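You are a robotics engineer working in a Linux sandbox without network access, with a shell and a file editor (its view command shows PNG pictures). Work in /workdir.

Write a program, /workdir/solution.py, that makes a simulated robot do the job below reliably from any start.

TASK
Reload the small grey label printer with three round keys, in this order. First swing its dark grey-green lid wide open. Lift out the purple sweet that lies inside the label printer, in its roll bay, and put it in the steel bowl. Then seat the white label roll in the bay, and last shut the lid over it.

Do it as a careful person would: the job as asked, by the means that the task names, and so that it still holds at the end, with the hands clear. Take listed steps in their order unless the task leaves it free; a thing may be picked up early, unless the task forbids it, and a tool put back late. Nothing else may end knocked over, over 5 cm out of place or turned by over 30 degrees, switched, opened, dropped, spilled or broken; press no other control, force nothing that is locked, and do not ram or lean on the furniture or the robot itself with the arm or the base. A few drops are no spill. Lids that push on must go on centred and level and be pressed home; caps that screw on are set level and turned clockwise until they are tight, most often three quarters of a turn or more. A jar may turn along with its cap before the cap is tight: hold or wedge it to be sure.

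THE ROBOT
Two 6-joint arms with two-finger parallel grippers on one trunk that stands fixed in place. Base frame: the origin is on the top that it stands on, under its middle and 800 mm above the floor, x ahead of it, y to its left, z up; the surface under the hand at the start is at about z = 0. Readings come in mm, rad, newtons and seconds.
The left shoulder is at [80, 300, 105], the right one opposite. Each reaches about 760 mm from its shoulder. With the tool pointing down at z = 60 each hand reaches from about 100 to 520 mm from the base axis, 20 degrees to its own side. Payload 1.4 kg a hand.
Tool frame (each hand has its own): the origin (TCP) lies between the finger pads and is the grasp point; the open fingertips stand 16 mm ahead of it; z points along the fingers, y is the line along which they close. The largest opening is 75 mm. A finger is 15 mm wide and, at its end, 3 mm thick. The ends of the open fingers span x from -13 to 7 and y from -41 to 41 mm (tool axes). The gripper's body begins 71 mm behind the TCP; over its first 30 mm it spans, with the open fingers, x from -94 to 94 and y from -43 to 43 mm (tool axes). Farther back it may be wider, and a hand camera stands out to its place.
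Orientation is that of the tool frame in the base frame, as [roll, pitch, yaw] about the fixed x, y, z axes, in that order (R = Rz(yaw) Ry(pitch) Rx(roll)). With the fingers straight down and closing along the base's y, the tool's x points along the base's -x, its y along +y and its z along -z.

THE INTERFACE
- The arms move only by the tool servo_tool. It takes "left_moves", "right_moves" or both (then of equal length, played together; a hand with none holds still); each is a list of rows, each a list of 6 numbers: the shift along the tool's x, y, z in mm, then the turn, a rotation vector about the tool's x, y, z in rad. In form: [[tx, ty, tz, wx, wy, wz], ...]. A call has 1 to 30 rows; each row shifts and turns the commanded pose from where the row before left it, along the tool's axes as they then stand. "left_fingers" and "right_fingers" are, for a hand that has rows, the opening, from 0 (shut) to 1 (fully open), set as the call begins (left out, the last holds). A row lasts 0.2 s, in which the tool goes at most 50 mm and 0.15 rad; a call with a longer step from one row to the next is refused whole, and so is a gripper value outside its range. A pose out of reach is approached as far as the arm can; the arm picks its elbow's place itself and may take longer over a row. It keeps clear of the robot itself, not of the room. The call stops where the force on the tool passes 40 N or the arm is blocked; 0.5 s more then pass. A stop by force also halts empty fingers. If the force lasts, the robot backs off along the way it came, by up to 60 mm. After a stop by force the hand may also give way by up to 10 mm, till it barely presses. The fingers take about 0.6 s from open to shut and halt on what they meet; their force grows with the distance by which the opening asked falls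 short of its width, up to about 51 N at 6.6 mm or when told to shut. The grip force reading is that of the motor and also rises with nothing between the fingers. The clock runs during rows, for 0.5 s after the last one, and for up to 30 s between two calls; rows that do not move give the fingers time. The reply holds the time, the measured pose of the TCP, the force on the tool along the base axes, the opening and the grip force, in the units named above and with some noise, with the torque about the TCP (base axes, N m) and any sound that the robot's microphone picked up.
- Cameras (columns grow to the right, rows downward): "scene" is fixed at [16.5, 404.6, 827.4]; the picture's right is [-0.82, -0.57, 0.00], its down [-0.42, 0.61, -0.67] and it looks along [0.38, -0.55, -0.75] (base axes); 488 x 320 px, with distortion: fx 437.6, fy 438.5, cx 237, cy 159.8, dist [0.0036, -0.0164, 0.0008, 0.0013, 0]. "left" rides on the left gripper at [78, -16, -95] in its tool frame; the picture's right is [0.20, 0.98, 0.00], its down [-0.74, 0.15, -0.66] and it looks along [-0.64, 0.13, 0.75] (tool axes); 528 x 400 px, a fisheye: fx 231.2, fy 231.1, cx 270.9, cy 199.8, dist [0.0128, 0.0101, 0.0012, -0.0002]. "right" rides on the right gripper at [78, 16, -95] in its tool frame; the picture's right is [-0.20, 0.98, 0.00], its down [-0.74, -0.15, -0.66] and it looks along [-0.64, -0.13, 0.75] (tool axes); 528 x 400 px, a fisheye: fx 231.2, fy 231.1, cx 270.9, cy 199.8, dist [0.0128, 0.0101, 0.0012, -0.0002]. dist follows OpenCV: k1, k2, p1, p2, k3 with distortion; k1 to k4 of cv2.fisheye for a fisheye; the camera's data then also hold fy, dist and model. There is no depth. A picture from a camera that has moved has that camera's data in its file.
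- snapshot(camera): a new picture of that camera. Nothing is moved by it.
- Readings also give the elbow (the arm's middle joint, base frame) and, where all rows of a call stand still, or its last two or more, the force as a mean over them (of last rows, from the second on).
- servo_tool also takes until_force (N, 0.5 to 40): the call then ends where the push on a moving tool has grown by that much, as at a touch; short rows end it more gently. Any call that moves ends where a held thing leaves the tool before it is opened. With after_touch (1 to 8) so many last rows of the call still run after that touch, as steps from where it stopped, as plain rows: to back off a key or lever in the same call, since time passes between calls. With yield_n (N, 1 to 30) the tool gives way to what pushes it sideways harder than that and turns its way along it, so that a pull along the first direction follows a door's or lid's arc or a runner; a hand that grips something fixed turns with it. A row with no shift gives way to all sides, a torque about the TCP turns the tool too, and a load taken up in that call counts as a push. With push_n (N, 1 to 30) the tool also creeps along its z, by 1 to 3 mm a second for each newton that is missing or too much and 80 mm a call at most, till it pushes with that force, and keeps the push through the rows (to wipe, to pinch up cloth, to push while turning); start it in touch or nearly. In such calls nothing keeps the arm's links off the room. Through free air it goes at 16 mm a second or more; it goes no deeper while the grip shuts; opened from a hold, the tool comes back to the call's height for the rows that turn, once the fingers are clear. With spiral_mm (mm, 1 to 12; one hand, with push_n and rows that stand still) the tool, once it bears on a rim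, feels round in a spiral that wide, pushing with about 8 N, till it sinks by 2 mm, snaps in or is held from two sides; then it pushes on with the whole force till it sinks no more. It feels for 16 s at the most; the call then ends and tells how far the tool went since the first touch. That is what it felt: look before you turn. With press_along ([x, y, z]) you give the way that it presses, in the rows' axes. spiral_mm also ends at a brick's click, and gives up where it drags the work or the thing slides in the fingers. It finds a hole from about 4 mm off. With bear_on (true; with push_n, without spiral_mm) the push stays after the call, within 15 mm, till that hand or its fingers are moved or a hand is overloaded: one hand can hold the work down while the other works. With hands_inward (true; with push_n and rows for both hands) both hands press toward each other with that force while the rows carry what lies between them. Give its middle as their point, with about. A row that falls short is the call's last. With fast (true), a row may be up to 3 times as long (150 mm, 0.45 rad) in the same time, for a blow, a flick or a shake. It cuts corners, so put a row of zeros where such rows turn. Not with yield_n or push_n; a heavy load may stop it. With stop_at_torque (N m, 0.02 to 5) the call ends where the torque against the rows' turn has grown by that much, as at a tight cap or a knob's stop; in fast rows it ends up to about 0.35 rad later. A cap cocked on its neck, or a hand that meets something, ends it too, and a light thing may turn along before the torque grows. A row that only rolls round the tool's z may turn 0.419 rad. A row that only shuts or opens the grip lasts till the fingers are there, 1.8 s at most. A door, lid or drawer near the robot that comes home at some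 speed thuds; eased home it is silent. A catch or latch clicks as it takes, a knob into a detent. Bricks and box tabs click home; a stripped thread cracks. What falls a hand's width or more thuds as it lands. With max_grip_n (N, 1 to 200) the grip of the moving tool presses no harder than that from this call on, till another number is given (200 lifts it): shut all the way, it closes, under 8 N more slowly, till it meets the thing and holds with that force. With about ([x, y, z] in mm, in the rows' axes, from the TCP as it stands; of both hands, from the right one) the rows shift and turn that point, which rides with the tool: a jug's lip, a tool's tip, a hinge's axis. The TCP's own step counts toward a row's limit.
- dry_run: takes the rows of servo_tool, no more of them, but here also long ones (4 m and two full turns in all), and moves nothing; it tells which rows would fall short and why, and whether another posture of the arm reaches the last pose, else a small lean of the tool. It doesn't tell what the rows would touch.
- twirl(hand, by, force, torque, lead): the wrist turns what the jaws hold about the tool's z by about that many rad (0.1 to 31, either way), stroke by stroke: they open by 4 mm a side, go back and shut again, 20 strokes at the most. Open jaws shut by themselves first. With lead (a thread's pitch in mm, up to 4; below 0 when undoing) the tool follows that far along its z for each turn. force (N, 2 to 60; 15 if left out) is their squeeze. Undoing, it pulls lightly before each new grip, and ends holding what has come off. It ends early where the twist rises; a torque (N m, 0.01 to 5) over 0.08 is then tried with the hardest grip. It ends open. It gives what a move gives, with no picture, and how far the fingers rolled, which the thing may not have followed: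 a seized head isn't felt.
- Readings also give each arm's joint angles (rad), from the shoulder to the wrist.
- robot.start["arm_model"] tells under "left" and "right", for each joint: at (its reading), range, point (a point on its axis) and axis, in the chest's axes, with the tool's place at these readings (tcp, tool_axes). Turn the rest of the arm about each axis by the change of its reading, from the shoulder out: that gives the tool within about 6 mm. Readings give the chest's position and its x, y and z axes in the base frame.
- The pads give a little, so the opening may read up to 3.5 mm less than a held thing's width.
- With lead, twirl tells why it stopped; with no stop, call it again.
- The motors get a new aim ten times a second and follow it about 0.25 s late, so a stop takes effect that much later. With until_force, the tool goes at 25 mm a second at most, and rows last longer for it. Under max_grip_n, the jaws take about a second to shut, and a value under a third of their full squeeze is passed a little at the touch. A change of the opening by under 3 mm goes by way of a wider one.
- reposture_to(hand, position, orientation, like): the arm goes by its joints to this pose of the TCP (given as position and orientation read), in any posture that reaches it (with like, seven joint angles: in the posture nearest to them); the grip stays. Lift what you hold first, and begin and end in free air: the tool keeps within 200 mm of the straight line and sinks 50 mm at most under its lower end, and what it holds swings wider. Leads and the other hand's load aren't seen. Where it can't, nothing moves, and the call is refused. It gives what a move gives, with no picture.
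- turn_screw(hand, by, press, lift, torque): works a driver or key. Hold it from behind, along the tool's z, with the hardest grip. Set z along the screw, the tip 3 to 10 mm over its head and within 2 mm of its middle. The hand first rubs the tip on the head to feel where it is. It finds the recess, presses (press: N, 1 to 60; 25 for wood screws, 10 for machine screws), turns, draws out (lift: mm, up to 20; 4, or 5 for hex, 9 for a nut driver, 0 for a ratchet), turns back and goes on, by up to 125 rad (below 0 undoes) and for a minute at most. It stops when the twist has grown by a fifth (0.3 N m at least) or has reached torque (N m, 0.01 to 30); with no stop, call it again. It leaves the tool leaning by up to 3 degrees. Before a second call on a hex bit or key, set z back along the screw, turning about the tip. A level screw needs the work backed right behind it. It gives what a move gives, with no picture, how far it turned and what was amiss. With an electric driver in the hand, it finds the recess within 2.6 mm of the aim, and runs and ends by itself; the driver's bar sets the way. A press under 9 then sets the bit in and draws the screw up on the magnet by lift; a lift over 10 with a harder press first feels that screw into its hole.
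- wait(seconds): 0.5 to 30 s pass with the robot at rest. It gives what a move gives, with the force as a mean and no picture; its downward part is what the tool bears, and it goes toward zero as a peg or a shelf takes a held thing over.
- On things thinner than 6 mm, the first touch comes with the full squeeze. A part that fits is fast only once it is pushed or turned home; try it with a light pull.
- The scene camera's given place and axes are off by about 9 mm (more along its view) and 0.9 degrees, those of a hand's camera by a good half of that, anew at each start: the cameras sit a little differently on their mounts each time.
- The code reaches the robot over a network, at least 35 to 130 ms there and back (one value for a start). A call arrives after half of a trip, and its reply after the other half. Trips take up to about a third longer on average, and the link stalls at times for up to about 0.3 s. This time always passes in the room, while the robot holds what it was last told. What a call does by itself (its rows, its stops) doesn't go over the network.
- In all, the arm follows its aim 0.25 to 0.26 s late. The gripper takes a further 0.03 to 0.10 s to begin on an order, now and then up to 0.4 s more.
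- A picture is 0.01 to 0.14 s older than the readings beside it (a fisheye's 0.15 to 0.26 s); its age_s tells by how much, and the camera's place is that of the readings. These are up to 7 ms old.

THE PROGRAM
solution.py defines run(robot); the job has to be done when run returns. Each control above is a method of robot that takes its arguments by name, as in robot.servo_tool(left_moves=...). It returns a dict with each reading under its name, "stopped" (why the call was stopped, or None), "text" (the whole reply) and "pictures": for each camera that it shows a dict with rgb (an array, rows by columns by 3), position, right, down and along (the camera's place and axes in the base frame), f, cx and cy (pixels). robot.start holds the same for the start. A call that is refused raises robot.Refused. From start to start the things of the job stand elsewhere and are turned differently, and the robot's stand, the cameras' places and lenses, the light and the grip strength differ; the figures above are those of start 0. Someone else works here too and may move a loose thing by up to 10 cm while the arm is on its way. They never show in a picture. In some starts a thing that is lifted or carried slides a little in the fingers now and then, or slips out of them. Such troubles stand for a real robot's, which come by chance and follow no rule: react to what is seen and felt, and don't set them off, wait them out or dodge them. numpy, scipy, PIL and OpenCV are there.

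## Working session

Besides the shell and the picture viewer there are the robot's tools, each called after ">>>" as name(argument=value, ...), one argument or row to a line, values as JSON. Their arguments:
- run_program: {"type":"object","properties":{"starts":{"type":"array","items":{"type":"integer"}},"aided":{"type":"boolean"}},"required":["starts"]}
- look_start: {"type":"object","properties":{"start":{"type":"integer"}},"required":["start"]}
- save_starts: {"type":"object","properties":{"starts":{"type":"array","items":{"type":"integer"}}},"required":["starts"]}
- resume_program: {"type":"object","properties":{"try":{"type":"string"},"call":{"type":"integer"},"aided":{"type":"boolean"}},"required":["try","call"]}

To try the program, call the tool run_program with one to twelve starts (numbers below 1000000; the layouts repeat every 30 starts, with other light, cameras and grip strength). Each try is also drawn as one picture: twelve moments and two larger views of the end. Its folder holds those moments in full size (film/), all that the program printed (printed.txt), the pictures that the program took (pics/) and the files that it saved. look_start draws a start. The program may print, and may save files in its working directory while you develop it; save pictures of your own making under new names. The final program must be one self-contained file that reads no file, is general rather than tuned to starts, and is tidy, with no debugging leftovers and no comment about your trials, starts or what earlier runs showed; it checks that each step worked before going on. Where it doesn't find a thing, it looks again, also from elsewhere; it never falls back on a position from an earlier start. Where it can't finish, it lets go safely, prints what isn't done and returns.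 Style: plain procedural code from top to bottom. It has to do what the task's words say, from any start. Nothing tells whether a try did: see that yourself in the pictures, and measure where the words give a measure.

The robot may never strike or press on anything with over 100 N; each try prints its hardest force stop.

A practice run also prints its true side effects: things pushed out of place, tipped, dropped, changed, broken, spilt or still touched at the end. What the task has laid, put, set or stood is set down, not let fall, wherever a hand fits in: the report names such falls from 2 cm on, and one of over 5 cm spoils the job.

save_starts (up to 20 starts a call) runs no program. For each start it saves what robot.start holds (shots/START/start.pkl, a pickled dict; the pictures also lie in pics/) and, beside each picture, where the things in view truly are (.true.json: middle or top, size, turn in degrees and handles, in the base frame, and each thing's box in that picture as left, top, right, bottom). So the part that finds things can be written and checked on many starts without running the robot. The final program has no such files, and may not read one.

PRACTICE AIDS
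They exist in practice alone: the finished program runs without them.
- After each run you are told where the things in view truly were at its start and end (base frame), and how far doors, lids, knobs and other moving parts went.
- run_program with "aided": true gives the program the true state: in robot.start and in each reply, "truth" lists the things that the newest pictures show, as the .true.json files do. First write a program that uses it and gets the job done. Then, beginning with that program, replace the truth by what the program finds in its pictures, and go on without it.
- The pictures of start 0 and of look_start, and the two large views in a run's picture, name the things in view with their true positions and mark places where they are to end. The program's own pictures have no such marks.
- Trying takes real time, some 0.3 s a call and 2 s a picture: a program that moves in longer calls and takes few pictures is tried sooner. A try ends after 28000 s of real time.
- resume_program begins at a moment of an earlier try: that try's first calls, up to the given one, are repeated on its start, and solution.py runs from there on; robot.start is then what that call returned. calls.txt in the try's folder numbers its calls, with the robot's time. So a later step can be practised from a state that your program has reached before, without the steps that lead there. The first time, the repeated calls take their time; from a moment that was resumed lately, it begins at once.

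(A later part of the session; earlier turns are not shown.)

```bash
cd /workdir && cat mont.py crop.py ba2.py dev/e1.py; python3 -c "
import pickle,json
s=pickle.load(open('shots/0/start.pkl','rb'))
print(s['arm_model'])
print({k:v for k,v in s['pictures']['left'].items() if k!='rgb'})
"; cat shots/0/pics/*scene*.true.json | head -c 3500
```

```text
import sys,glob,cv2,numpy as np,os
run=sys.argv[1]
if not os.path.isdir(run): run=sorted(glob.glob('runs/%s*'%run))[-1]
fs=[f for f in sorted(glob.glob(run+'/pics/*.png')) if not os.path.basename(f).startswith('000')]
if len(sys.argv)>2 and sys.argv[2]!='all': fs=[fs[int(k)] for k in sys.argv[2].split(',')]
sc=float(sys.argv[3]) if len(sys.argv)>3 else 1
nc=int(sys.argv[4]) if len(sys.argv)>4 else 3
o=[]
for f in fs:
    im=cv2.imread(f);c=np.zeros((400,528,3),np.uint8);c[:im.shape[0],:im.shape[1]]=im[:400,:528]
    c=cv2.resize(c,None,fx=sc,fy=sc,interpolation=cv2.INTER_CUBIC if sc>1 else cv2.INTER_AREA)
    cv2.putText(c,os.path.basename(f)[:-4],(2,14),0,0.5,(0,255,255),1);o.append(c)
while len(o)%nc:o.append(o[0]*0)
cv2.imwrite('m.png',np.vstack([np.hstack(o[i:i+nc]) for i in range(0,len(o),nc)]));print(run,len(fs))
import sys,cv2,numpy as np
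o=[]
for a in sys.argv[2:]:
    f,x,y,w,h=a.split(',');x,y,w,h=map(int,(x,y,w,h))
    im=cv2.imread(f)[y:y+h,x:x+w];im=((im/255.)**0.6*255).astype(np.uint8)
    s=float(sys.argv[1]);o.append(cv2.resize(im,None,fx=s,fy=s,interpolation=cv2.INTER_CUBIC))
H=max(i.shape[0] for i in o)
cv2.imwrite('m.png',np.hstack([np.pad(i,((0,H-i.shape[0]),(0,0),(0,0))) for i in o]))
for f in ['base','kin','cam','fit']:exec(open(f'dev/{f}.py').read())
from scipy.optimize import least_squares
V=pickle.load(open('V.pkl','rb'))
Q=rot([0,0,1],-130)
def grav(A,q):
    p,R,P,Ax=A.fk(q)
    ms=[((P[1]+P[2])/2,1.3,1),((P[2]+P[3])/2,1.0,2),((P[3]+P[4])/2,.45,3),(P[4],.4,4),(p+R@[-35,0,-90],.6,5)]
    return np.array([sum(np.cross(c-P[j],[0,0,-9.81*m])@Ax[j]/1000 for c,m,k in ms if k>=j) for j in range(6)])
D=[]
for run in sorted({v['run'] for v in V if '007' in v['run']}):
  st=pickle.load(open('shots/%s/start.pkl'%run.split('start')[1],'rb'))
  for h in('left','right'):
    A=Arm(st,h);G=[v for v in V if v['run']==run and v['h']==h];pq=A.at
    for v in G:
        v['q']=np.array(v['last'][h+'_joint angles'])[JJ];v['tau']=grav(A,v['q']);v['dir']=np.tanh((v['q']-pq)/.03);pq=v['q']
    D.append((run,h,A,[v for v in G if v['f']['share']>.8 and v['f']['n']>80]))
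print('tau',np.mean([v['tau'] for d in D for v in d[3]],0),np.std([v['tau'] for d in D for v in d[3]],0))
keys=list(DIM);P0=np.array([DIM[k] for k in keys]);sig=np.array([0.3 if k in('kv','ku','bu','tv0','kz') else 2 for k in keys])
def pred(A,h,v,x,gx):
    d=np.radians(x[:6]);sag=lambda tau:np.radians(np.r_[0,gx[:4],0]*(tau-np.array([0,5.1,5.5,.8,0,0])))
    p,R,_,_=A.fk(v['q']+d+sag(v['tau'])+np.radians(gx[4:9].tolist()+[0])*v['dir']);cp,CR=nudge(MOUNT[h],x[6:12])
    p=p-A.fk(A.at+d)[0]+A.p0+x[12:15]
    return in_printer((p+R@cp,R@CR),v['xy'],-130)
def diff(a,b):return np.r_[a[0]-b[0],Rot.from_matrix(a[1]@b[1].T).as_rotvec(degrees=True)]
nd=len(keys);ng=9;na=15;X=np.zeros(nd+ng+na*len(D))
ps=np.r_[sig,np.ones(4),np.ones(5)*.2,np.tile(np.r_[[3]*6,[5]*3,[.4]*3,[3]*3],len(D))]
for rnd in range(4):
    H=np.diag(1/ps**2);b=H@X
    Xs=[samples(0,DIM)[0]]+[samples(0,{**DIM,k:DIM[k]+.01})[0] for k in keys];E=[]
    for a,(run,h,A,G) in enumerate(D):
        o=nd+ng+a*na;x=X[o:o+na];gx=X[nd:nd+ng]
        for v in G:
            f=v['f']=fit_printer(v['c'],h,75,v['f']['pose'],0.,False)
            R=lambda Y,p:((proj(v['c'],Y[f['idx']],p)-f['m'])*f['N']).sum(1)
            r=R(Xs[0],f['pose']);Jm=np.array([(R(Y,f['pose'])-r)/.01 for Y in Xs[1:]]).T
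            Jp=np.array([(R(Xs[0],nudge(f['pose'],e*1e-3))-r)/1e-3 for e in np.eye(6)]).T
            e0=diff(pred(A,h,v,x,gx),f['pose']);E.append(e0)
            Jx=np.array([(diff(pred(A,h,v,x+e*1e-3,gx),f['pose'])-e0)/1e-3 for e in np.eye(na)]).T
            Jg=np.array([(diff(pred(A,h,v,x,gx+e*1e-3),f['pose'])-e0)/1e-3 for e in np.eye(ng)]).T
            J=np.zeros((len(r),len(X)));J[:,:nd]=Jm;J[:,nd:nd+ng]=Jp@Jg;J[:,o:o+na]=Jp@Jx
            W=np.linalg.inv(np.eye(len(r))*.7**2+Jp@np.diag([.2]*3+[.01]*3)@Jp.T)
            H+=J.T@W@J;b+=J.T@W@(r+Jp@e0)
    X-=np.linalg.solve(H,b)
    for k,x in zip(keys,P0+X[:nd]):DIM[k]=round(float(x),2)
    print(np.std(E,0),np.mean(E,0),np.median([v['f']['rms'] for d in D for v in d[3]]))
print(DIM,X[nd:nd+ng]);print(X[nd+ng:].reshape(-1,na).round(1))
pickle.dump((D,X[nd+ng:].reshape(-1,na),DIM),open('D.pkl','wb'))
def run(robot):
    init(robot)
    go('left',[330,280,190],down(0,20))
    swing('left',[300,150,190],down(-50,20),fingers=1)
    go('right',[330,-280,190],down(0,20),fingers=35/75)
    for p,a in [([370,-20,100],(40,0,-85)),([400,0,110],(40,10,0)),([400,-10,110],(40,10,90)),([400,0,110],(40,10,45)),([400,0,110],(40,10,-45)),([390,20,120],(40,60,0)),([390,20,120],(40,60,-80))][1:]:
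        swing('right',p if p[2]>115 else [p[0]+20,p[1],130],down(a[0],max(a[1],20),a[2]));send('right',[[0]*6]);snap('left')
{'left': {'at': [0.00401, 0.4304, 0.0, 1.30603, 1.39923, 1.56591, 0.00838], 'range': [[-2.58309, 3.01942], [-1.53589, 2.05949], [0.0, 0.0], [0.03491, 3.05433], [-1.53589, 1.53589], [0.03491, 3.10669], [-2.05949, 2.05949]], 'point': [[60.0, 300.0, -40.9], [80.0, 299.9, 0.0], [80.0, 299.9, 0.0], [190.1, 299.5, 240.0], [441.7, 298.5, 258.8], [481.6, 298.3, 185.0], [442.3, 298.3, 149.5]], 'axis': [[0.0, 0.0, -1.0], [0.004, 1.0, 0.0], [0.0, 0.0, 0.0], [0.004, 1.0, 0.0], [0.004, 1.0, 0.0], [1.0, -0.004, 0.0059], [-0.0059, 0.005, 1.0]], 'slides': [False, False, False, False, False, False, False], 'tcp': [399.1, 297.5, 18.2], 'tool_axes': [[-1.0, -0.0044, -0.0059], [-0.0043, 1.0, -0.005], [0.0059, -0.005, -1.0]]}, 'right': {'at': [0.00436, 0.43267, 0.0, 1.27182, 1.43152, 1.56608, 0.00942], 'range': [[-2.58309, 3.01942], [-1.53589, 2.05949], [0.0, 0.0], [0.03491, 3.05433], [-1.53589, 1.53589], [0.03491, 3.10669], [-2.05949, 2.05949]], 'point': [[60.0, -300.0, -40.9], [80.0, -299.9, 0.0], [80.0, -299.9, 0.0], [190.7, -299.4, 239.7], [441.5, -298.3, 266.5], [481.4, -298.1, 192.7], [442.1, -298.2, 157.2]], 'axis': [[0.0, 0.0, 1.0], [-0.0044, 1.0, 0.0], [0.0, 0.0, 0.0], [-0.0044, 1.0, 0.0], [-0.0044, 1.0, 0.0], [-1.0, -0.0044, -0.0056], [0.0055, 0.0048, -1.0]], 'slides': [False, False, False, False, False, False, False], 'tcp': [398.8, -297.3, 26.0], 'tool_axes': [[-1.0, 0.005, -0.0055], [0.005, 1.0, 0.0048], [0.0055, 0.0048, -1.0]]}}
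{'position': array([320.5, 281.6, 217.7]), 'right': array([-0.2067,  0.9784, -0.0061]), 'down': array([0.7343, 0.1592, 0.6599]), 'along': array([ 0.6466,  0.1319, -0.7514]), 'f': 231.2, 'cx': 270.9, 'cy': 199.8, 'fy': 231.1, 'dist': array([ 0.0128,  0.0101,  0.0012, -0.0002]), 'model': 'fisheye', 'age_s': 0.178}
{"time_s": 0.0, "things": [{"name": "lid of the label printer", "centre": [306.0, -22.0, 92.0], "handles": [[268.0, 10.0, 105.0]], "moves": "turns", "axis": [0.64, 0.77, 0.0], "pivot": [352.0, -60.0, 89.0], "now": -0.0, "shut_open": [0.0, 105.0], "box": [195, 187, 265, 245]}, {"name": "steel mixing bowl", "centre": [540.0, 159.0, 40.0], "size": [190.0, 187.0, 80.0], "yaw": 66.0, "tilt": 0, "foot_top_z": [0.0, 80.0], "box": [49, 191, 132, 247]}, {"name": "label roll", "centre": [245.0, -178.0, 21.0], "size": [60.0, 43.0, 43.0], "yaw": 84.0, "tilt": 0, "foot_top_z": [0.0, 43.0], "box": [274, 184, 304, 214]}, {"name": "purple tub lid", "centre": [370.0, 430.0, 64.0], "size": [116.0, 116.0, 10.0], "yaw": -90.0, "tilt": 0, "foot_top_z": [60.0, 69.0]}, {"name": "label printer cord", "centre": [363.0, -221.0, 9.0], "corners": [[494.0, -228.0, 28.0], [335.0, -85.0, 20.0], [295.0, -251.0, 3.0], [352.0, -297.0, 5.0]], "top_z": 28.0, "box": [213, 142, 288, 200]}, {"name": "label printer plug", "centre": [518.0, -248.0, 21.0], "size": [36.0, 40.0, 43.0], "yaw": -129.0, "tilt": 8, "foot_top_z": [-3.0, 45.0], "box": [202, 124, 219, 143]}, {"name": "tub with the purple lid", "centre": [370.0, 430.0, 33.0], "size": [108.0, 108.0, 65.0], "yaw": -90.0, "tilt": 0, "foot_top_z": [0.0, 65.0]}, {"name": "green tub lid", "centre": [230.0, 430.0, 64.0], "size": [116.0, 116.0, 10.0], "yaw": -90.0, "tilt": 0, "foot_top_z": [60.0, 69.0]}, {"name": "tub with the green lid", "centre": [230.0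, 430.0, 33.0], "size": [108.0, 108.0, 65.0], "yaw": -90.0, "tilt": 0, "foot_top_z": [0.0, 65.0]}, {"name": "shop scale", "centre": [370.0, -530.0, 210.0], "size": [320.0, 360.0, 420.0], "yaw": -90.0, "tilt": 0, "foot_top_z": [0.0, 420.0], "box": [239, -6, 390, 157]}, {"name": "power key of the label printer", "centre": [258.0, 68.0, 89.0], "handles": [[258.0, 68.0, 90.0]], "moves": "slides", "axis": [0.0, 0.0, -1.0], "now": -0.0, "shut_open": [0.0, 2.0], "box": [218, 255, 230, 266]}, {"name": "green sweets key of the label printer", "centre": [234.0, 39.0, 89.0], "handles": [[234.0, 39.0, 90.0]], "moves": "slides", "axis": [0.0, 0.0, -1.0], "now": -0.0, "shut_open": [0.0, 2.0], "box": [237, 250, 249, 260]}, {"name": "sweet scoop", "centre": [300.0, 565.0, 21.0], "size": [219.0, 75.0, 41.0], "yaw": 2.0, "tilt": 0, "foot_top_z": [0.0, 41.0], "handles": [[365.0, 569.0, 25.0]]}, {"name": "label printer", "centre": [267.0, 11.0, 44.0], "size": [124.0, 223.0, 88.0], "yaw": -130.0, "tilt": 0, "foot_top_z": [0.0, 88.0], "box": [195, 203, 276, 306]}, {"name": "purple sweets key of the label printer", "centre": [210.0, 9.0, 89.0], "handles": [[210.0, 9.0, 90.0]], "moves": "slides", "axis": [0.0, 0.0, -1.0], "now": -0.0, "shut_open": [0.0, 2.0], "box": [256, 245, 268, 255]}, {"name": "tongs", "centre": [326.0, 690.0, 15.0], "size": [269.0, 45.0, 30.0], "yaw": 0.0, "tilt": 0, "foot_top_z": [0.0, 30.0], "handles": [[294.0, 675.0, 15.0]]}]}
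```

View /workdir/start0/pics/000_scene.png

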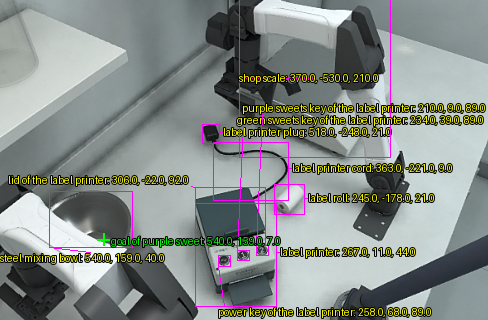

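```bash
cd /workdir && python3 mont.py runs/006_start0 all 0.6 4; cp m.png m0.png; python3 mont.py runs/007_start2 0,2,4,6,8,10,14,16,18,20,22,24 0.6 4; cp m.png m1.png; cat runs/006_start0/calls.txt | head -50 | cut -c1-150
```

```text
runs/006_start0 20
runs/007_start2 12
1 1.5 s servo_tool
2 3.5 s servo_tool
3 4.9 s servo_tool
4 7.2 s servo_tool
5 7.3 s snapshot
6 8.7 s servo_tool
7 8.8 s snapshot
8 8.9 s snapshot
9 9.7 s servo_tool
10 9.8 s snapshot
11 9.9 s snapshot
12 13.2 s servo_tool
13 13.3 s snapshot
14 13.4 s snapshot
15 14.2 s servo_tool
16 15.0 s servo_tool
17 16.8 s servo_tool
18 16.8 s snapshot
19 19.5 s servo_tool
20 19.5 s snapshot
21 22.1 s servo_tool
22 22.2 s snapshot
23 24.5 s servo_tool
24 24.6 s snapshot
25 24.7 s snapshot
26 26.3 s servo_tool
27 26.4 s snapshot
28 26.5 s snapshot
29 28.3 s servo_tool
30 28.4 s snapshot
31 29.4 s servo_tool
32 29.5 s snapshot
33 29.6 s snapshot
34 29.7 s snapshot
35 31.3 s servo_tool
36 31.4 s snapshot
37 32.6 s servo_tool
38 32.7 s snapshot
```

View /workdir/m0.png

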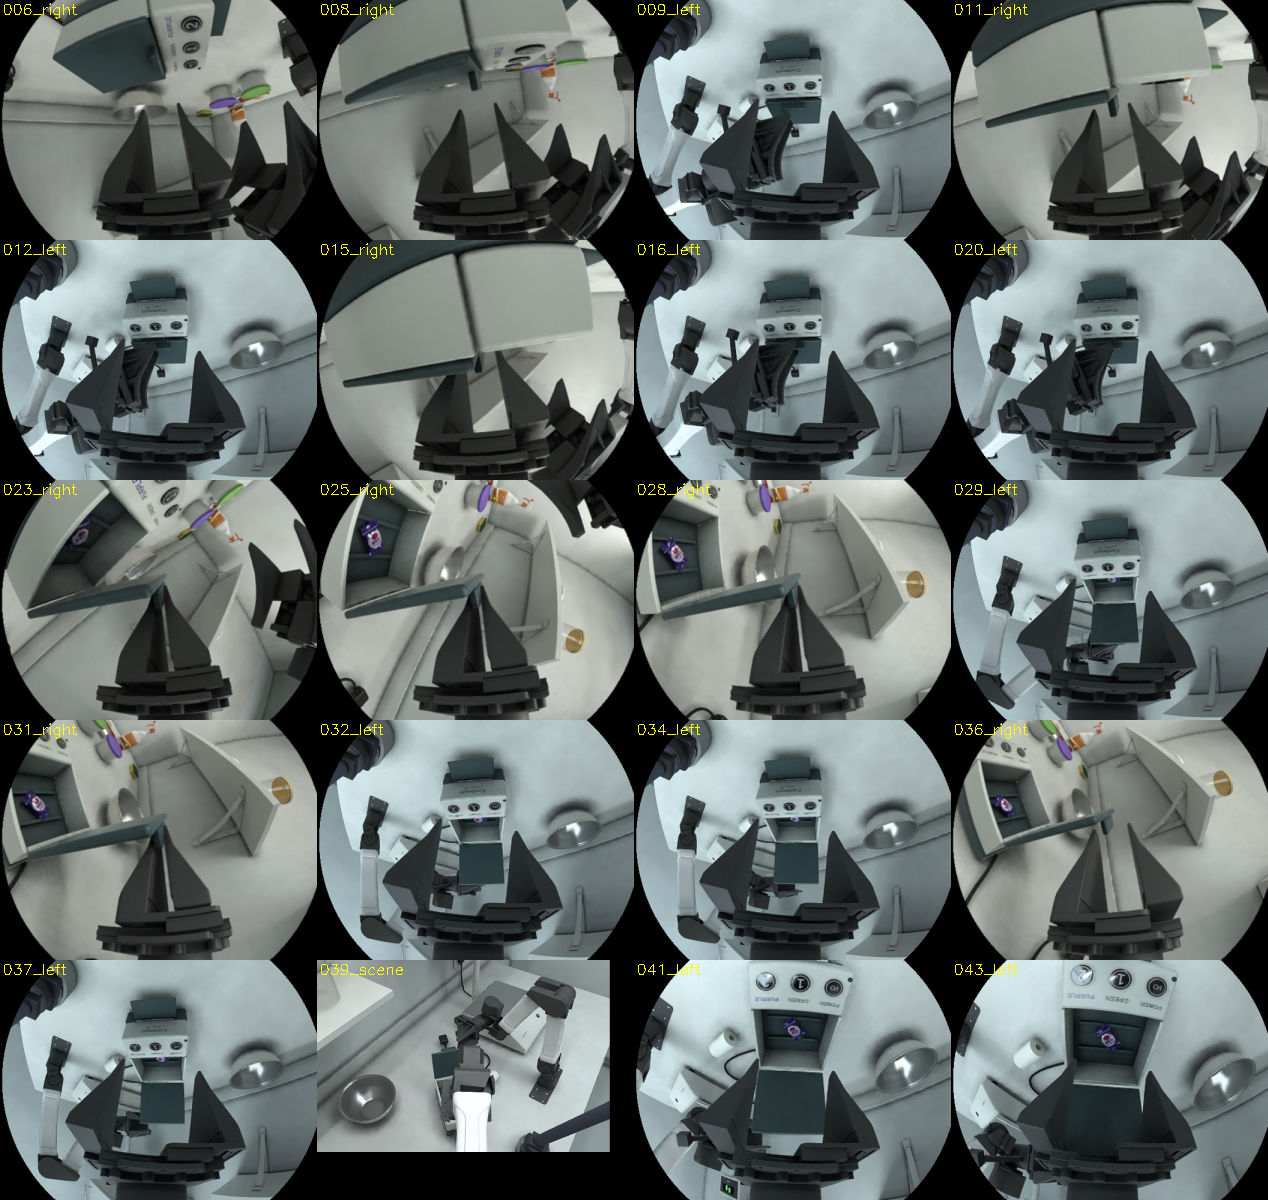

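View /workdir/m1.png

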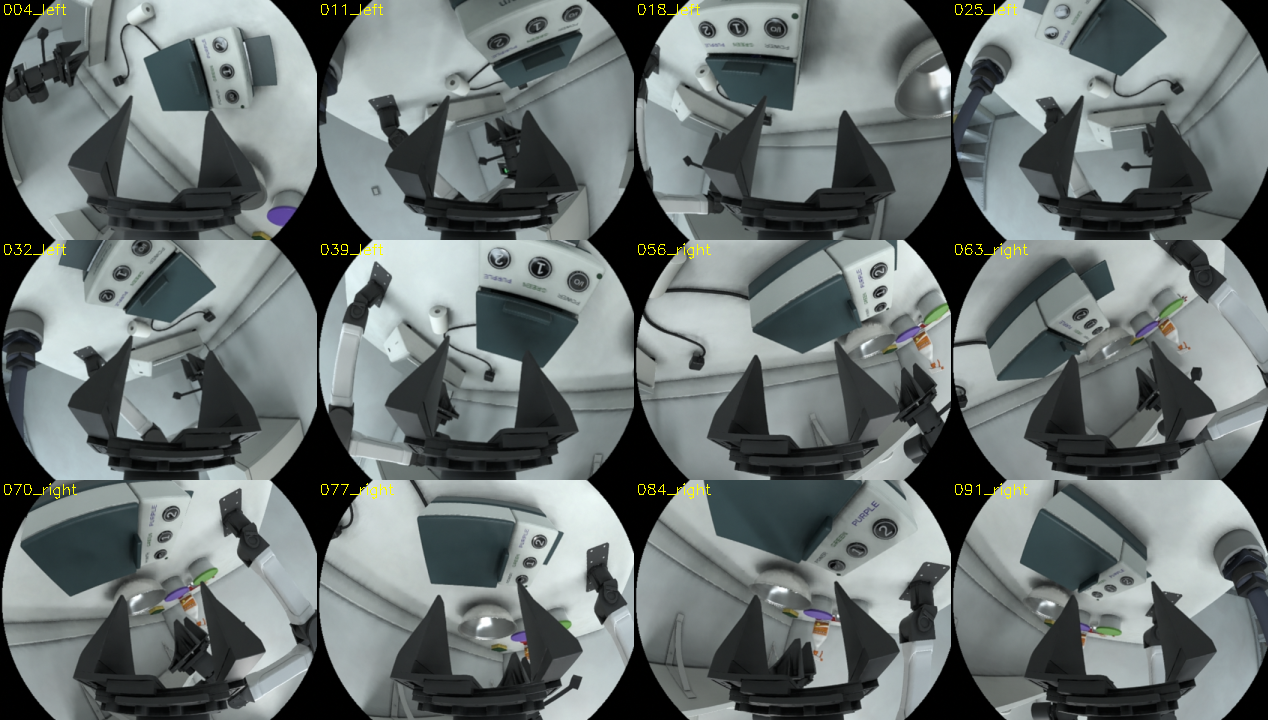

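```bash
cd /workdir && cat > t3.py <<'E'
import json,glob,numpy as np,cv2
ims=[]
for s in range(30):
    T={}
    for f in glob.glob(f'shots/{s}/pics/*.true.json'):
        for t in json.load(open(f))['things']:T[t['name']]=t
    p=np.array(T['label printer']['centre'][:2]);r=T.get('label roll');b=T.get('steel mixing bowl')
    U=np.array([-.643,-.766]);V=np.array([.766,-.643]);d=np.array(r['centre'][:2])-p;e=np.array(r['centre'][:2])-[60,-300]
    az=np.degrees(np.arctan2(e[1],e[0]))
    print(s,'dy',p[1]-11,'roll',r['centre'],'yaw',r['yaw'],r['tilt'],'uv %.0f %.0f'%(d@U,d@V),'r %.0f az %.0f rel %.0f'%(np.linalg.norm(e),az,(r['yaw']-az+90)%180-90),'scale gap %.0f'%np.hypot(max(0,190-r['centre'][0]),r['centre'][1]+370-(p[1]-11)),'bowl',b['centre'][:2],'d %.0f'%np.linalg.norm(b['centre'][:2]-p))
    ims.append(cv2.resize(cv2.imread(f'shots/{s}/pics/000_scene.png') if glob.glob(f'shots/{s}/pics/000_scene.png') else cv2.imread(glob.glob(f'shots/{s}/pics/*scene.png')[0]),(293,192),interpolation=cv2.INTER_AREA))
cv2.imwrite('m.png',np.vstack([np.hstack(ims[i:i+5]) for i in range(0,30,5)]))
E
python3 t3.py
```

```text
0 dy 0.0 roll [245.0, -178.0, 21.0] yaw 84.0 0 uv 159 105 r 222 az 33 rel 51 scale gap 192 bowl [540.0, 159.0] d 311
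1 dy -50.0 roll [294.0, -320.0, 21.0] yaw -55.0 2 uv 198 201 r 235 az -5 rel -50 scale gap 100 bowl [528.0, 188.0] d 346
2 dy 50.0 roll [260.0, -171.0, 22.0] yaw 134.0 64 uv 182 144 r 238 az 33 rel -79 scale gap 149 bowl [437.0, 298.0] d 292
3 dy 0.0 roll [215.0, -158.0, 21.0] yaw -32.0 0 uv 163 69 r 210 az 42 rel -74 scale gap 212 bowl [549.0, 216.0] d 349
4 dy 0.0 roll [82.0, -97.0, 21.0] yaw 11.0 0 uv 202 -72 r 204 az 84 rel -73 scale gap 294 bowl [558.0, 122.0] d 311
5 dy 50.0 roll [168.0, -174.0, 21.0] yaw -92.0 0 uv 244 75 r 166 az 49 rel 39 scale gap 148 bowl [545.0, 246.0] d 334
6 dy 50.0 roll [227.0, -110.0, 21.0] yaw 142.0 0 uv 157 79 r 253 az 49 rel -87 scale gap 210 bowl [583.0, 284.0] d 387
7 dy 50.0 roll [215.0, -103.0, 21.0] yaw -23.0 0 uv 159 66 r 251 az 52 rel -75 scale gap 217 bowl [542.0, 182.0] d 300
8 dy 0.0 roll [55.0, -110.0, 21.0] yaw -21.0 0 uv 229 -85 r 190 az 92 rel 67 scale gap 293 bowl [524.0, 124.0] d 281
9 dy 0.0 roll [256.0, -292.0, 21.0] yaw -42.0 0 uv 239 186 r 196 az 2 rel -44 scale gap 78 bowl [558.0, 229.0] d 364
10 dy 0.0 roll [241.0, -216.0, 21.0] yaw -126.0 0 uv 191 126 r 200 az 25 rel 29 scale gap 154 bowl [546.0, 269.0] d 380
11 dy 0.0 roll [136.0, -190.0, 21.0] yaw -64.0 0 uv 238 29 r 134 az 55 rel 61 scale gap 188 bowl [578.0, 203.0] d 365
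12 dy 50.0 roll [185.0, -202.0, 21.0] yaw -3.0 0 uv 254 106 r 159 az 38 rel -41 scale gap 118 bowl [509.0, 197.0] d 278
13 dy 0.0 roll [137.0, -159.0, 21.0] yaw -39.0 0 uv 214 10 r 161 az 61 rel 80 scale gap 218 bowl [567.0, 232.0] d 373
14 dy 0.0 roll [311.0, -209.0, 21.0] yaw -54.0 0 uv 140 175 r 267 az 20 rel -74 scale gap 161 bowl [427.0, 256.0] d 293
15 dy 0.0 roll [296.0, -187.0, 21.0] yaw 49.0 0 uv 133 150 r 262 az 26 rel 23 scale gap 183 bowl [562.0, 164.0] d 332
16 dy -100.0 roll [215.0, -354.0, 21.0] yaw 28.0 0 uv 236 131 r 164 az -19 rel 47 scale gap 116 bowl [529.0, 100.0] d 323
17 dy 50.0 roll [285.0, -224.0, 21.0] yaw 4.0 0 uv 207 197 r 237 az 19 rel -15 scale gap 96 bowl [531.0, 270.0] d 337
18 dy 50.0 roll [317.0, -184.0, 21.0] yaw 40.0 0 uv 156 196 r 282 az 24 rel 16 scale gap 136 bowl [526.0, 263.0] d 328
19 dy -100.0 roll [218.0, -353.0, 21.0] yaw 46.0 0 uv 234 132 r 167 az -19 rel 65 scale gap 117 bowl [561.0, 90.0] d 344
20 dy 0.0 roll [229.0, -319.0, 21.0] yaw 102.0 0 uv 277 183 r 170 az -6 rel -72 scale gap 51 bowl [440.0, 200.0] d 256
21 dy 50.0 roll [204.0, -236.0, 21.0] yaw 79.0 0 uv 268 143 r 158 az 24 rel 55 scale gap 84 bowl [560.0, 237.0] d 342
22 dy 0.0 roll [65.0, -133.0, 21.0] yaw -89.0 0 uv 240 -62 r 167 az 88 rel 3 scale gap 268 bowl [546.0, 231.0] d 355
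23 dy -50.0 roll [276.0, -299.0, 21.0] yaw 142.0 3 uv 193 174 r 216 az 0 rel -38 scale gap 121 bowl [561.0, 174.0] d 363
24 dy 0.0 roll [212.0, -194.0, 21.0] yaw -105.0 0 uv 192 90 r 185 az 35 rel 40 scale gap 176 bowl [516.0, 119.0] d 271
25 dy 0.0 roll [232.0, -158.0, 21.0] yaw -38.0 0 uv 152 82 r 223 az 40 rel -78 scale gap 212 bowl [440.0, 200.0] d 256
26 dy 0.0 roll [228.0, -313.0, 21.0] yaw 104.0 0 uv 273 178 r 169 az -4 rel -72 scale gap 57 bowl [583.0, 226.0] d 382
27 dy 0.0 roll [180.0, -221.0, 21.0] yaw -50.0 0 uv 234 83 r 144 az 33 rel -83 scale gap 149 bowl [535.0, 94.0] d 281
28 dy 0.0 roll [273.0, -183.0, 21.0] yaw -25.0 0 uv 145 129 r 243 az 29 rel -54 scale gap 187 bowl [544.0, 168.0] d 318
29 dy 50.0 roll [309.0, -120.0, 21.0] yaw 164.0 0 uv 112 149 r 307 az 36 rel -52 scale gap 200 bowl [440.0, 250.0] d 256
```

View /workdir/m.png

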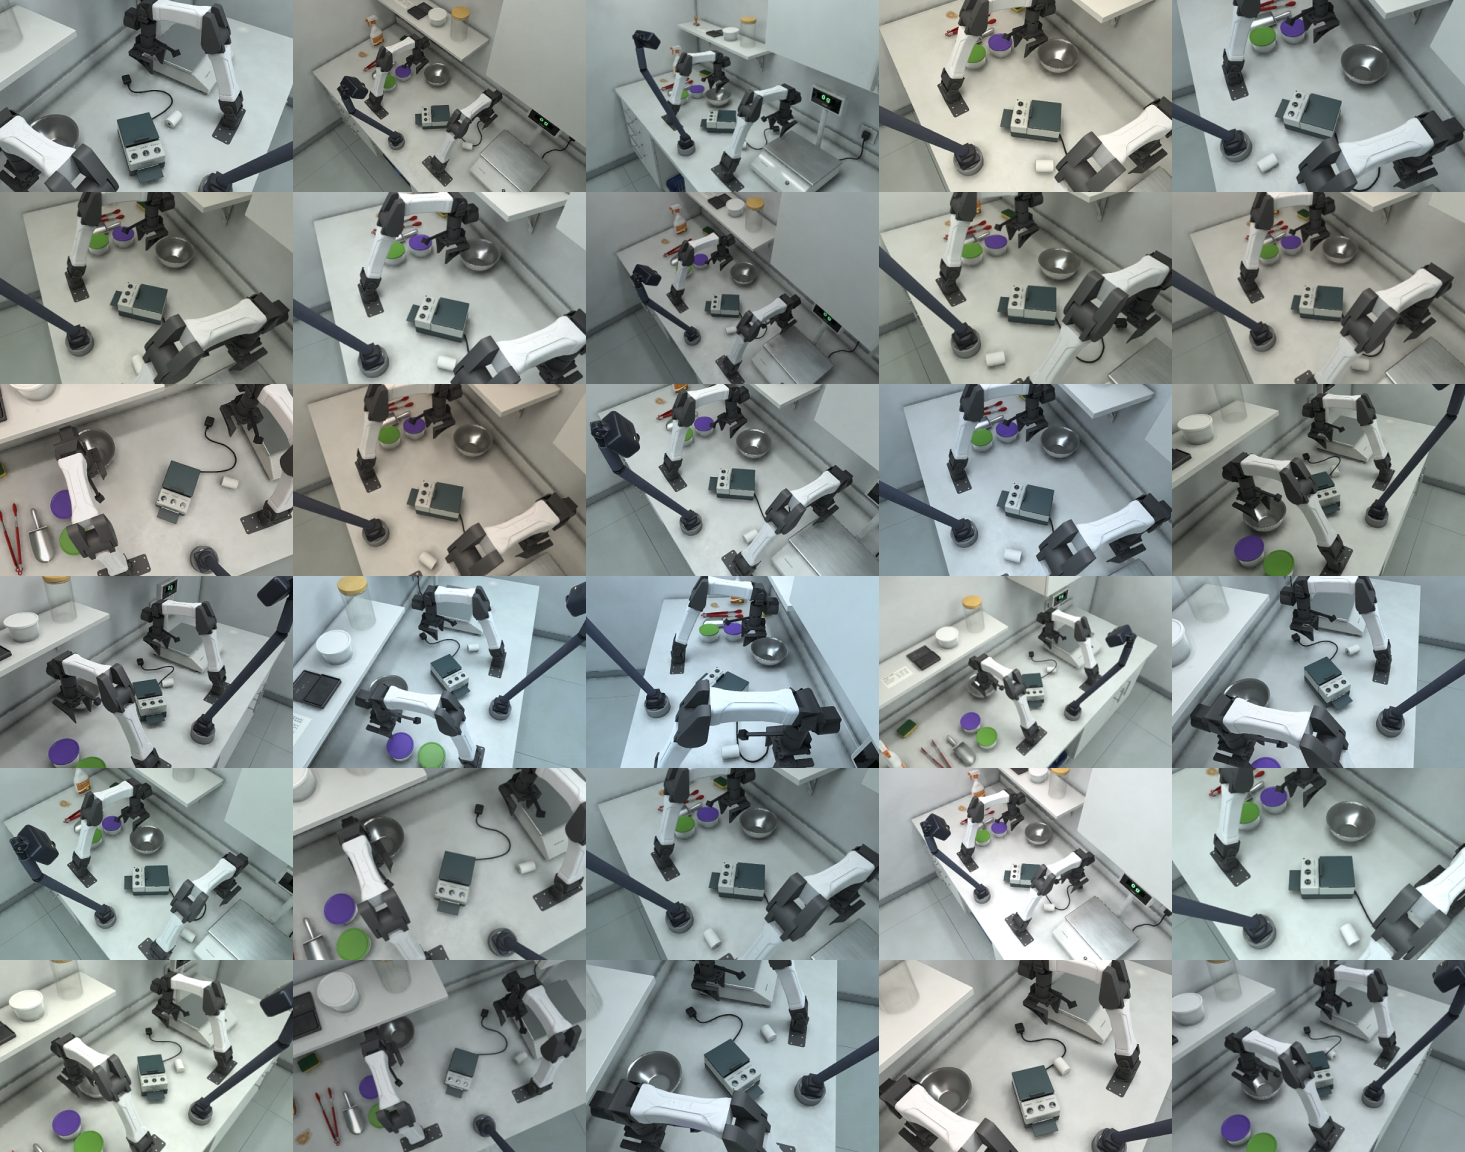

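```bash
cd /workdir && python3 crop.py 3 runs/006_start0/pics/043_left.png,80,20,250,190 runs/006_start0/pics/041_left.png,370,90,150,150; cp m.png m0.png; ls shots/20/pics shots/1/pics; python3 crop.py 2 shots/20/pics/*right.png,0,0,528,300 shots/2/pics/*scene.png,200,120,288,200; cp m.png m1.png; ls shots/20/pics/*right.png
```

```text
shots/1/pics:
000_left.json
000_left.png
000_left.true.json
000_right.json
000_right.png
000_right.true.json
000_scene.json
000_scene.png
000_scene.true.json

shots/20/pics:
000_left.json
000_left.png
000_left.true.json
000_right.json
000_right.png
000_right.true.json
000_scene.json
000_scene.png
000_scene.true.json
shots/20/pics/000_right.png[ WARN:0@0.016] global loadsave.cpp:275 findDecoder imread_('shots/20/pics/*right.png'): can't open/read file: check file path/integrity
Traceback (most recent call last):
  File "/workdir/crop.py", line 5, in <module>
    im=cv2.imread(f)[y:y+h,x:x+w];im=((im/255.)**0.6*255).astype(np.uint8)
       ~~~~~~~~~~~~~^^^^^^^^^^^^^
TypeError: 'NoneType' object is not subscriptable
```

View /workdir/m0.png

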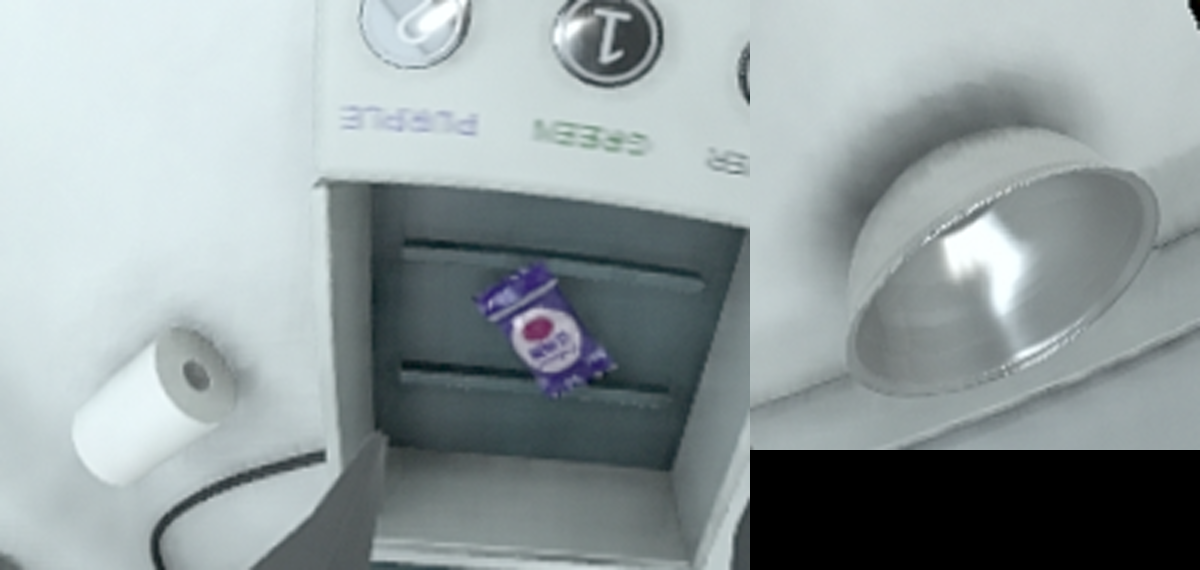

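```bash
cd /workdir && python3 - <<'E'
import pickle,glob
for f in sorted(glob.glob('runs/00*/printed.txt')):
    for l in open(f):
        if 'reach' in l or 'meet' in l or 'short' in l: print(f,l[l.find("['"):][:420].strip() if "['" in l else l[:420].strip())
E
python3 - <<'E'
import pickle,numpy as np
from scipy.spatial.transform import Rotation as R
for s in (0,1,2,16):
  st=pickle.load(open(f'/workdir/shots/{s}/start.pkl','rb'))
  for h in('left','right'):
    c=st['pictures'][h];T=R.from_euler('xyz',st[h+'_orientation']).as_matrix()
    print(s,h,st[h+'_position'],(T.T@(c['position']-np.array(st[h+'_position']))).round(1),R.from_matrix(T.T@np.array([c['right'],c['down'],c['along']]).T).as_rotvec(degrees=True).round(2))
E
head -c 2500 runs/006_start0/printed.txt | cut -c1-200
```

```text
runs/003_start0/printed.txt right hand out of reach, approached as far as the arm can: row 1 (row 1: the arm would meet the robot's body; short by 30.0 mm and 0.0 rad)
runs/003_start0/printed.txt {'stopped': None, 'text': 'right hand would fall short: row 1 (row 1: joint 4 at its end (1 is at the shoulder); short by 354.0 mm and 0.0 rad; no clear posture reaches the last pose from here)', 'right hand would fall short': 'row 1 (row 1: joint 4 at its end (1 is at the shoulder); short by 354.0 mm and 0.0 rad; no clear posture reaches the last pose from here)', 'truth': [{'name': 'lid of the label printer', 'cent
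runs/006_start0/printed.txt ['left hand out of reach, approached as far as the arm can: row 3 (row 3: joint 4 at its end (1 is at the shoulder); short by 15.0 mm and 0.087 rad)']
0 left [398.9, 297.5, 123.0] [ 78. -16. -95.] [-34.37 -28.    74.79]
0 right [398.8, -297.4, 130.9] [ 78.2  15.8 -94.3] [-29.46 -36.27  96.81]
1 left [399.1, 296.9, 128.7] [ 77.  -15.6 -94.5] [-34.41 -27.93  74.78]
1 right [399.3, -297.0, 131.0] [ 78.5  16.3 -94.5] [-29.66 -36.2   96.89]
2 left [398.1, 297.4, 132.3] [ 78.5 -16.3 -94.9] [-34.42 -28.01  74.71]
2 right [398.3, -297.6, 130.8] [ 78.   15.4 -94.7] [-29.56 -36.27  96.81]
16 left [397.0, 297.6, 132.8] [ 78.1 -16.4 -94.8] [-34.24 -27.94  74.83]
16 right [399.2, -297.6, 130.8] [ 77.5  15.6 -94.4] [-29.5  -36.14  96.93]
go l t 1.5 p [329.3 247.5 189.5] err [-0.7 -2.5 -0.5] rerr [-0.1  0.3 -0.5] F [3.0, -0.3, 2.2] w 75.0 0.0  lid -0.0 
go l t 3.5 p [184.7 101.9 199.3] err [-3.23 -1.56 -0.7 ] rerr [ 0.1  0.1 -0.4] F [0.8, 0.9, 1.1] w 75.0 0.1  lid -0.0 
go r t 4.9 p [ 329.6 -249.9  191.2] err [-0.4  0.1  1.2] rerr [0.3 0.3 0.1] F [2.1, 0.0, 1.6] w 74.9 0.0  lid -0.0 
go r t 7.2 p [254.9   1.4 183.4] err [-2.55 -0.69 -1.56] rerr [-0.3  0.6 -0. ] F [-1.5, -3.6, -2.2] w 30.4 0.0  lid -0.0 
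go r t 8.7 p [256.4   1.1 147.5] err [-1.05 -0.99 -2.46] rerr [-0.3  0.6  0.1] F [2.1, 1.2, 1.5] w 30.4 0.1  lid -0.0 
go r t 9.7 p [255.7   0.5 125. ] err [-1.75 -1.59 -1.96] rerr [-0.2  0.5 -0.1] F [-0.8, 0.1, 1.7] w 30.4 0.0  lid -0.0 
go r t 13.2 p [261.3  11.1 118.9] err [ 3.85  9.01 21.94] rerr [ 3.7 -2.1  0. ] F [1.5, 2.1, -0.4] w 30.4 0.0 stopped in row 14 (right hand): the force on the tool changed by as much as was asked; the
z r t 14.2 p [261.2  11.1 118.8] err [-0.1  0.  -0.1] rerr [-0.1  0.   0. ] F [1.7, 1.2, -0.8] w 30.4 0.0  lid -0.0 
go r t 15.0 p [261.2   9.1 119.9] err [-0.1 -2.  -2. ] rerr [-0.4  0.3  0. ] F [-0.9, -2.5, -0.1] w 30.4 0.0  lid -0.0 
grip r t 16.8 p [260.3   9.7 119.5] err [-1.  -1.4 -2.4] rerr [-0.2  0.8 -0. ] F [-0.4, 1.0, 1.1] w 5.6 51.0  lid 0.0 
go r t 19.5 p [279.2  -7.8 170.1] err [-1.21 -2.87 -5.37] rerr [-1.5 -0.   0.2] F [-2.1, -2.9, -5.5] w 5.6 51.5  lid 28.9 
s r t 19.5 p [279.2  -7.8 170.1] err [-1.21 -2.87 -5.37] rerr [-1.5 -0.   0.2] F [-2.1, -2.9, -5.5] w 5.6 51.5  lid 28.9 
go r t 22.1 p [314.1 -37.6 201.6] err [-3.38 -1.56 -7.8 ] rerr [-2.2 -0.3  0.8] F [-0.1, -3.9, -0.4] w 5.6 51.3  lid 58.5 
s r t 22.1 p [314.1 -37.6 201.6] err [-3.38 -1.56 -7.8 ] rerr [-2.2 -0.3  0.8] F [-0.1, -3.9, -0.4] w 5.6 51.3  lid 58.5 
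go r t 24.5 p [352.2 -68.5 207.5] err [-2.81 -0.97 -8.37] rerr [-1.6 -0.1  0.8] F [0.2, -2.0, -5.8] w 5.6 50.8  lid 84.2 
s r t 24.5 p [352.2 -68.5 207.5] err [-2.81 -0.97 -8.37] rerr [-1.6 -0.1  0.8] F [0.2, -2.0, -5.8] w 5.6 50.8  lid 84.2 
go r t 26.3 p [372.9 -87.1 201.7] err [-4.4  -0.86 -7.74] rerr [-1.9 -1.2  0.8] F [-2.6, 0.5, -4.2] w 5.6 51.2  lid 97.9 
s r t 26.3 p [372.9 -87.1 201.7] err [-4.4  -0.86 -7.74] rerr [-1.9 -1.2  0.8] F [-2.6, 0.5, -4.2] w 5.6 51.2  lid 97.9 
grip r
```

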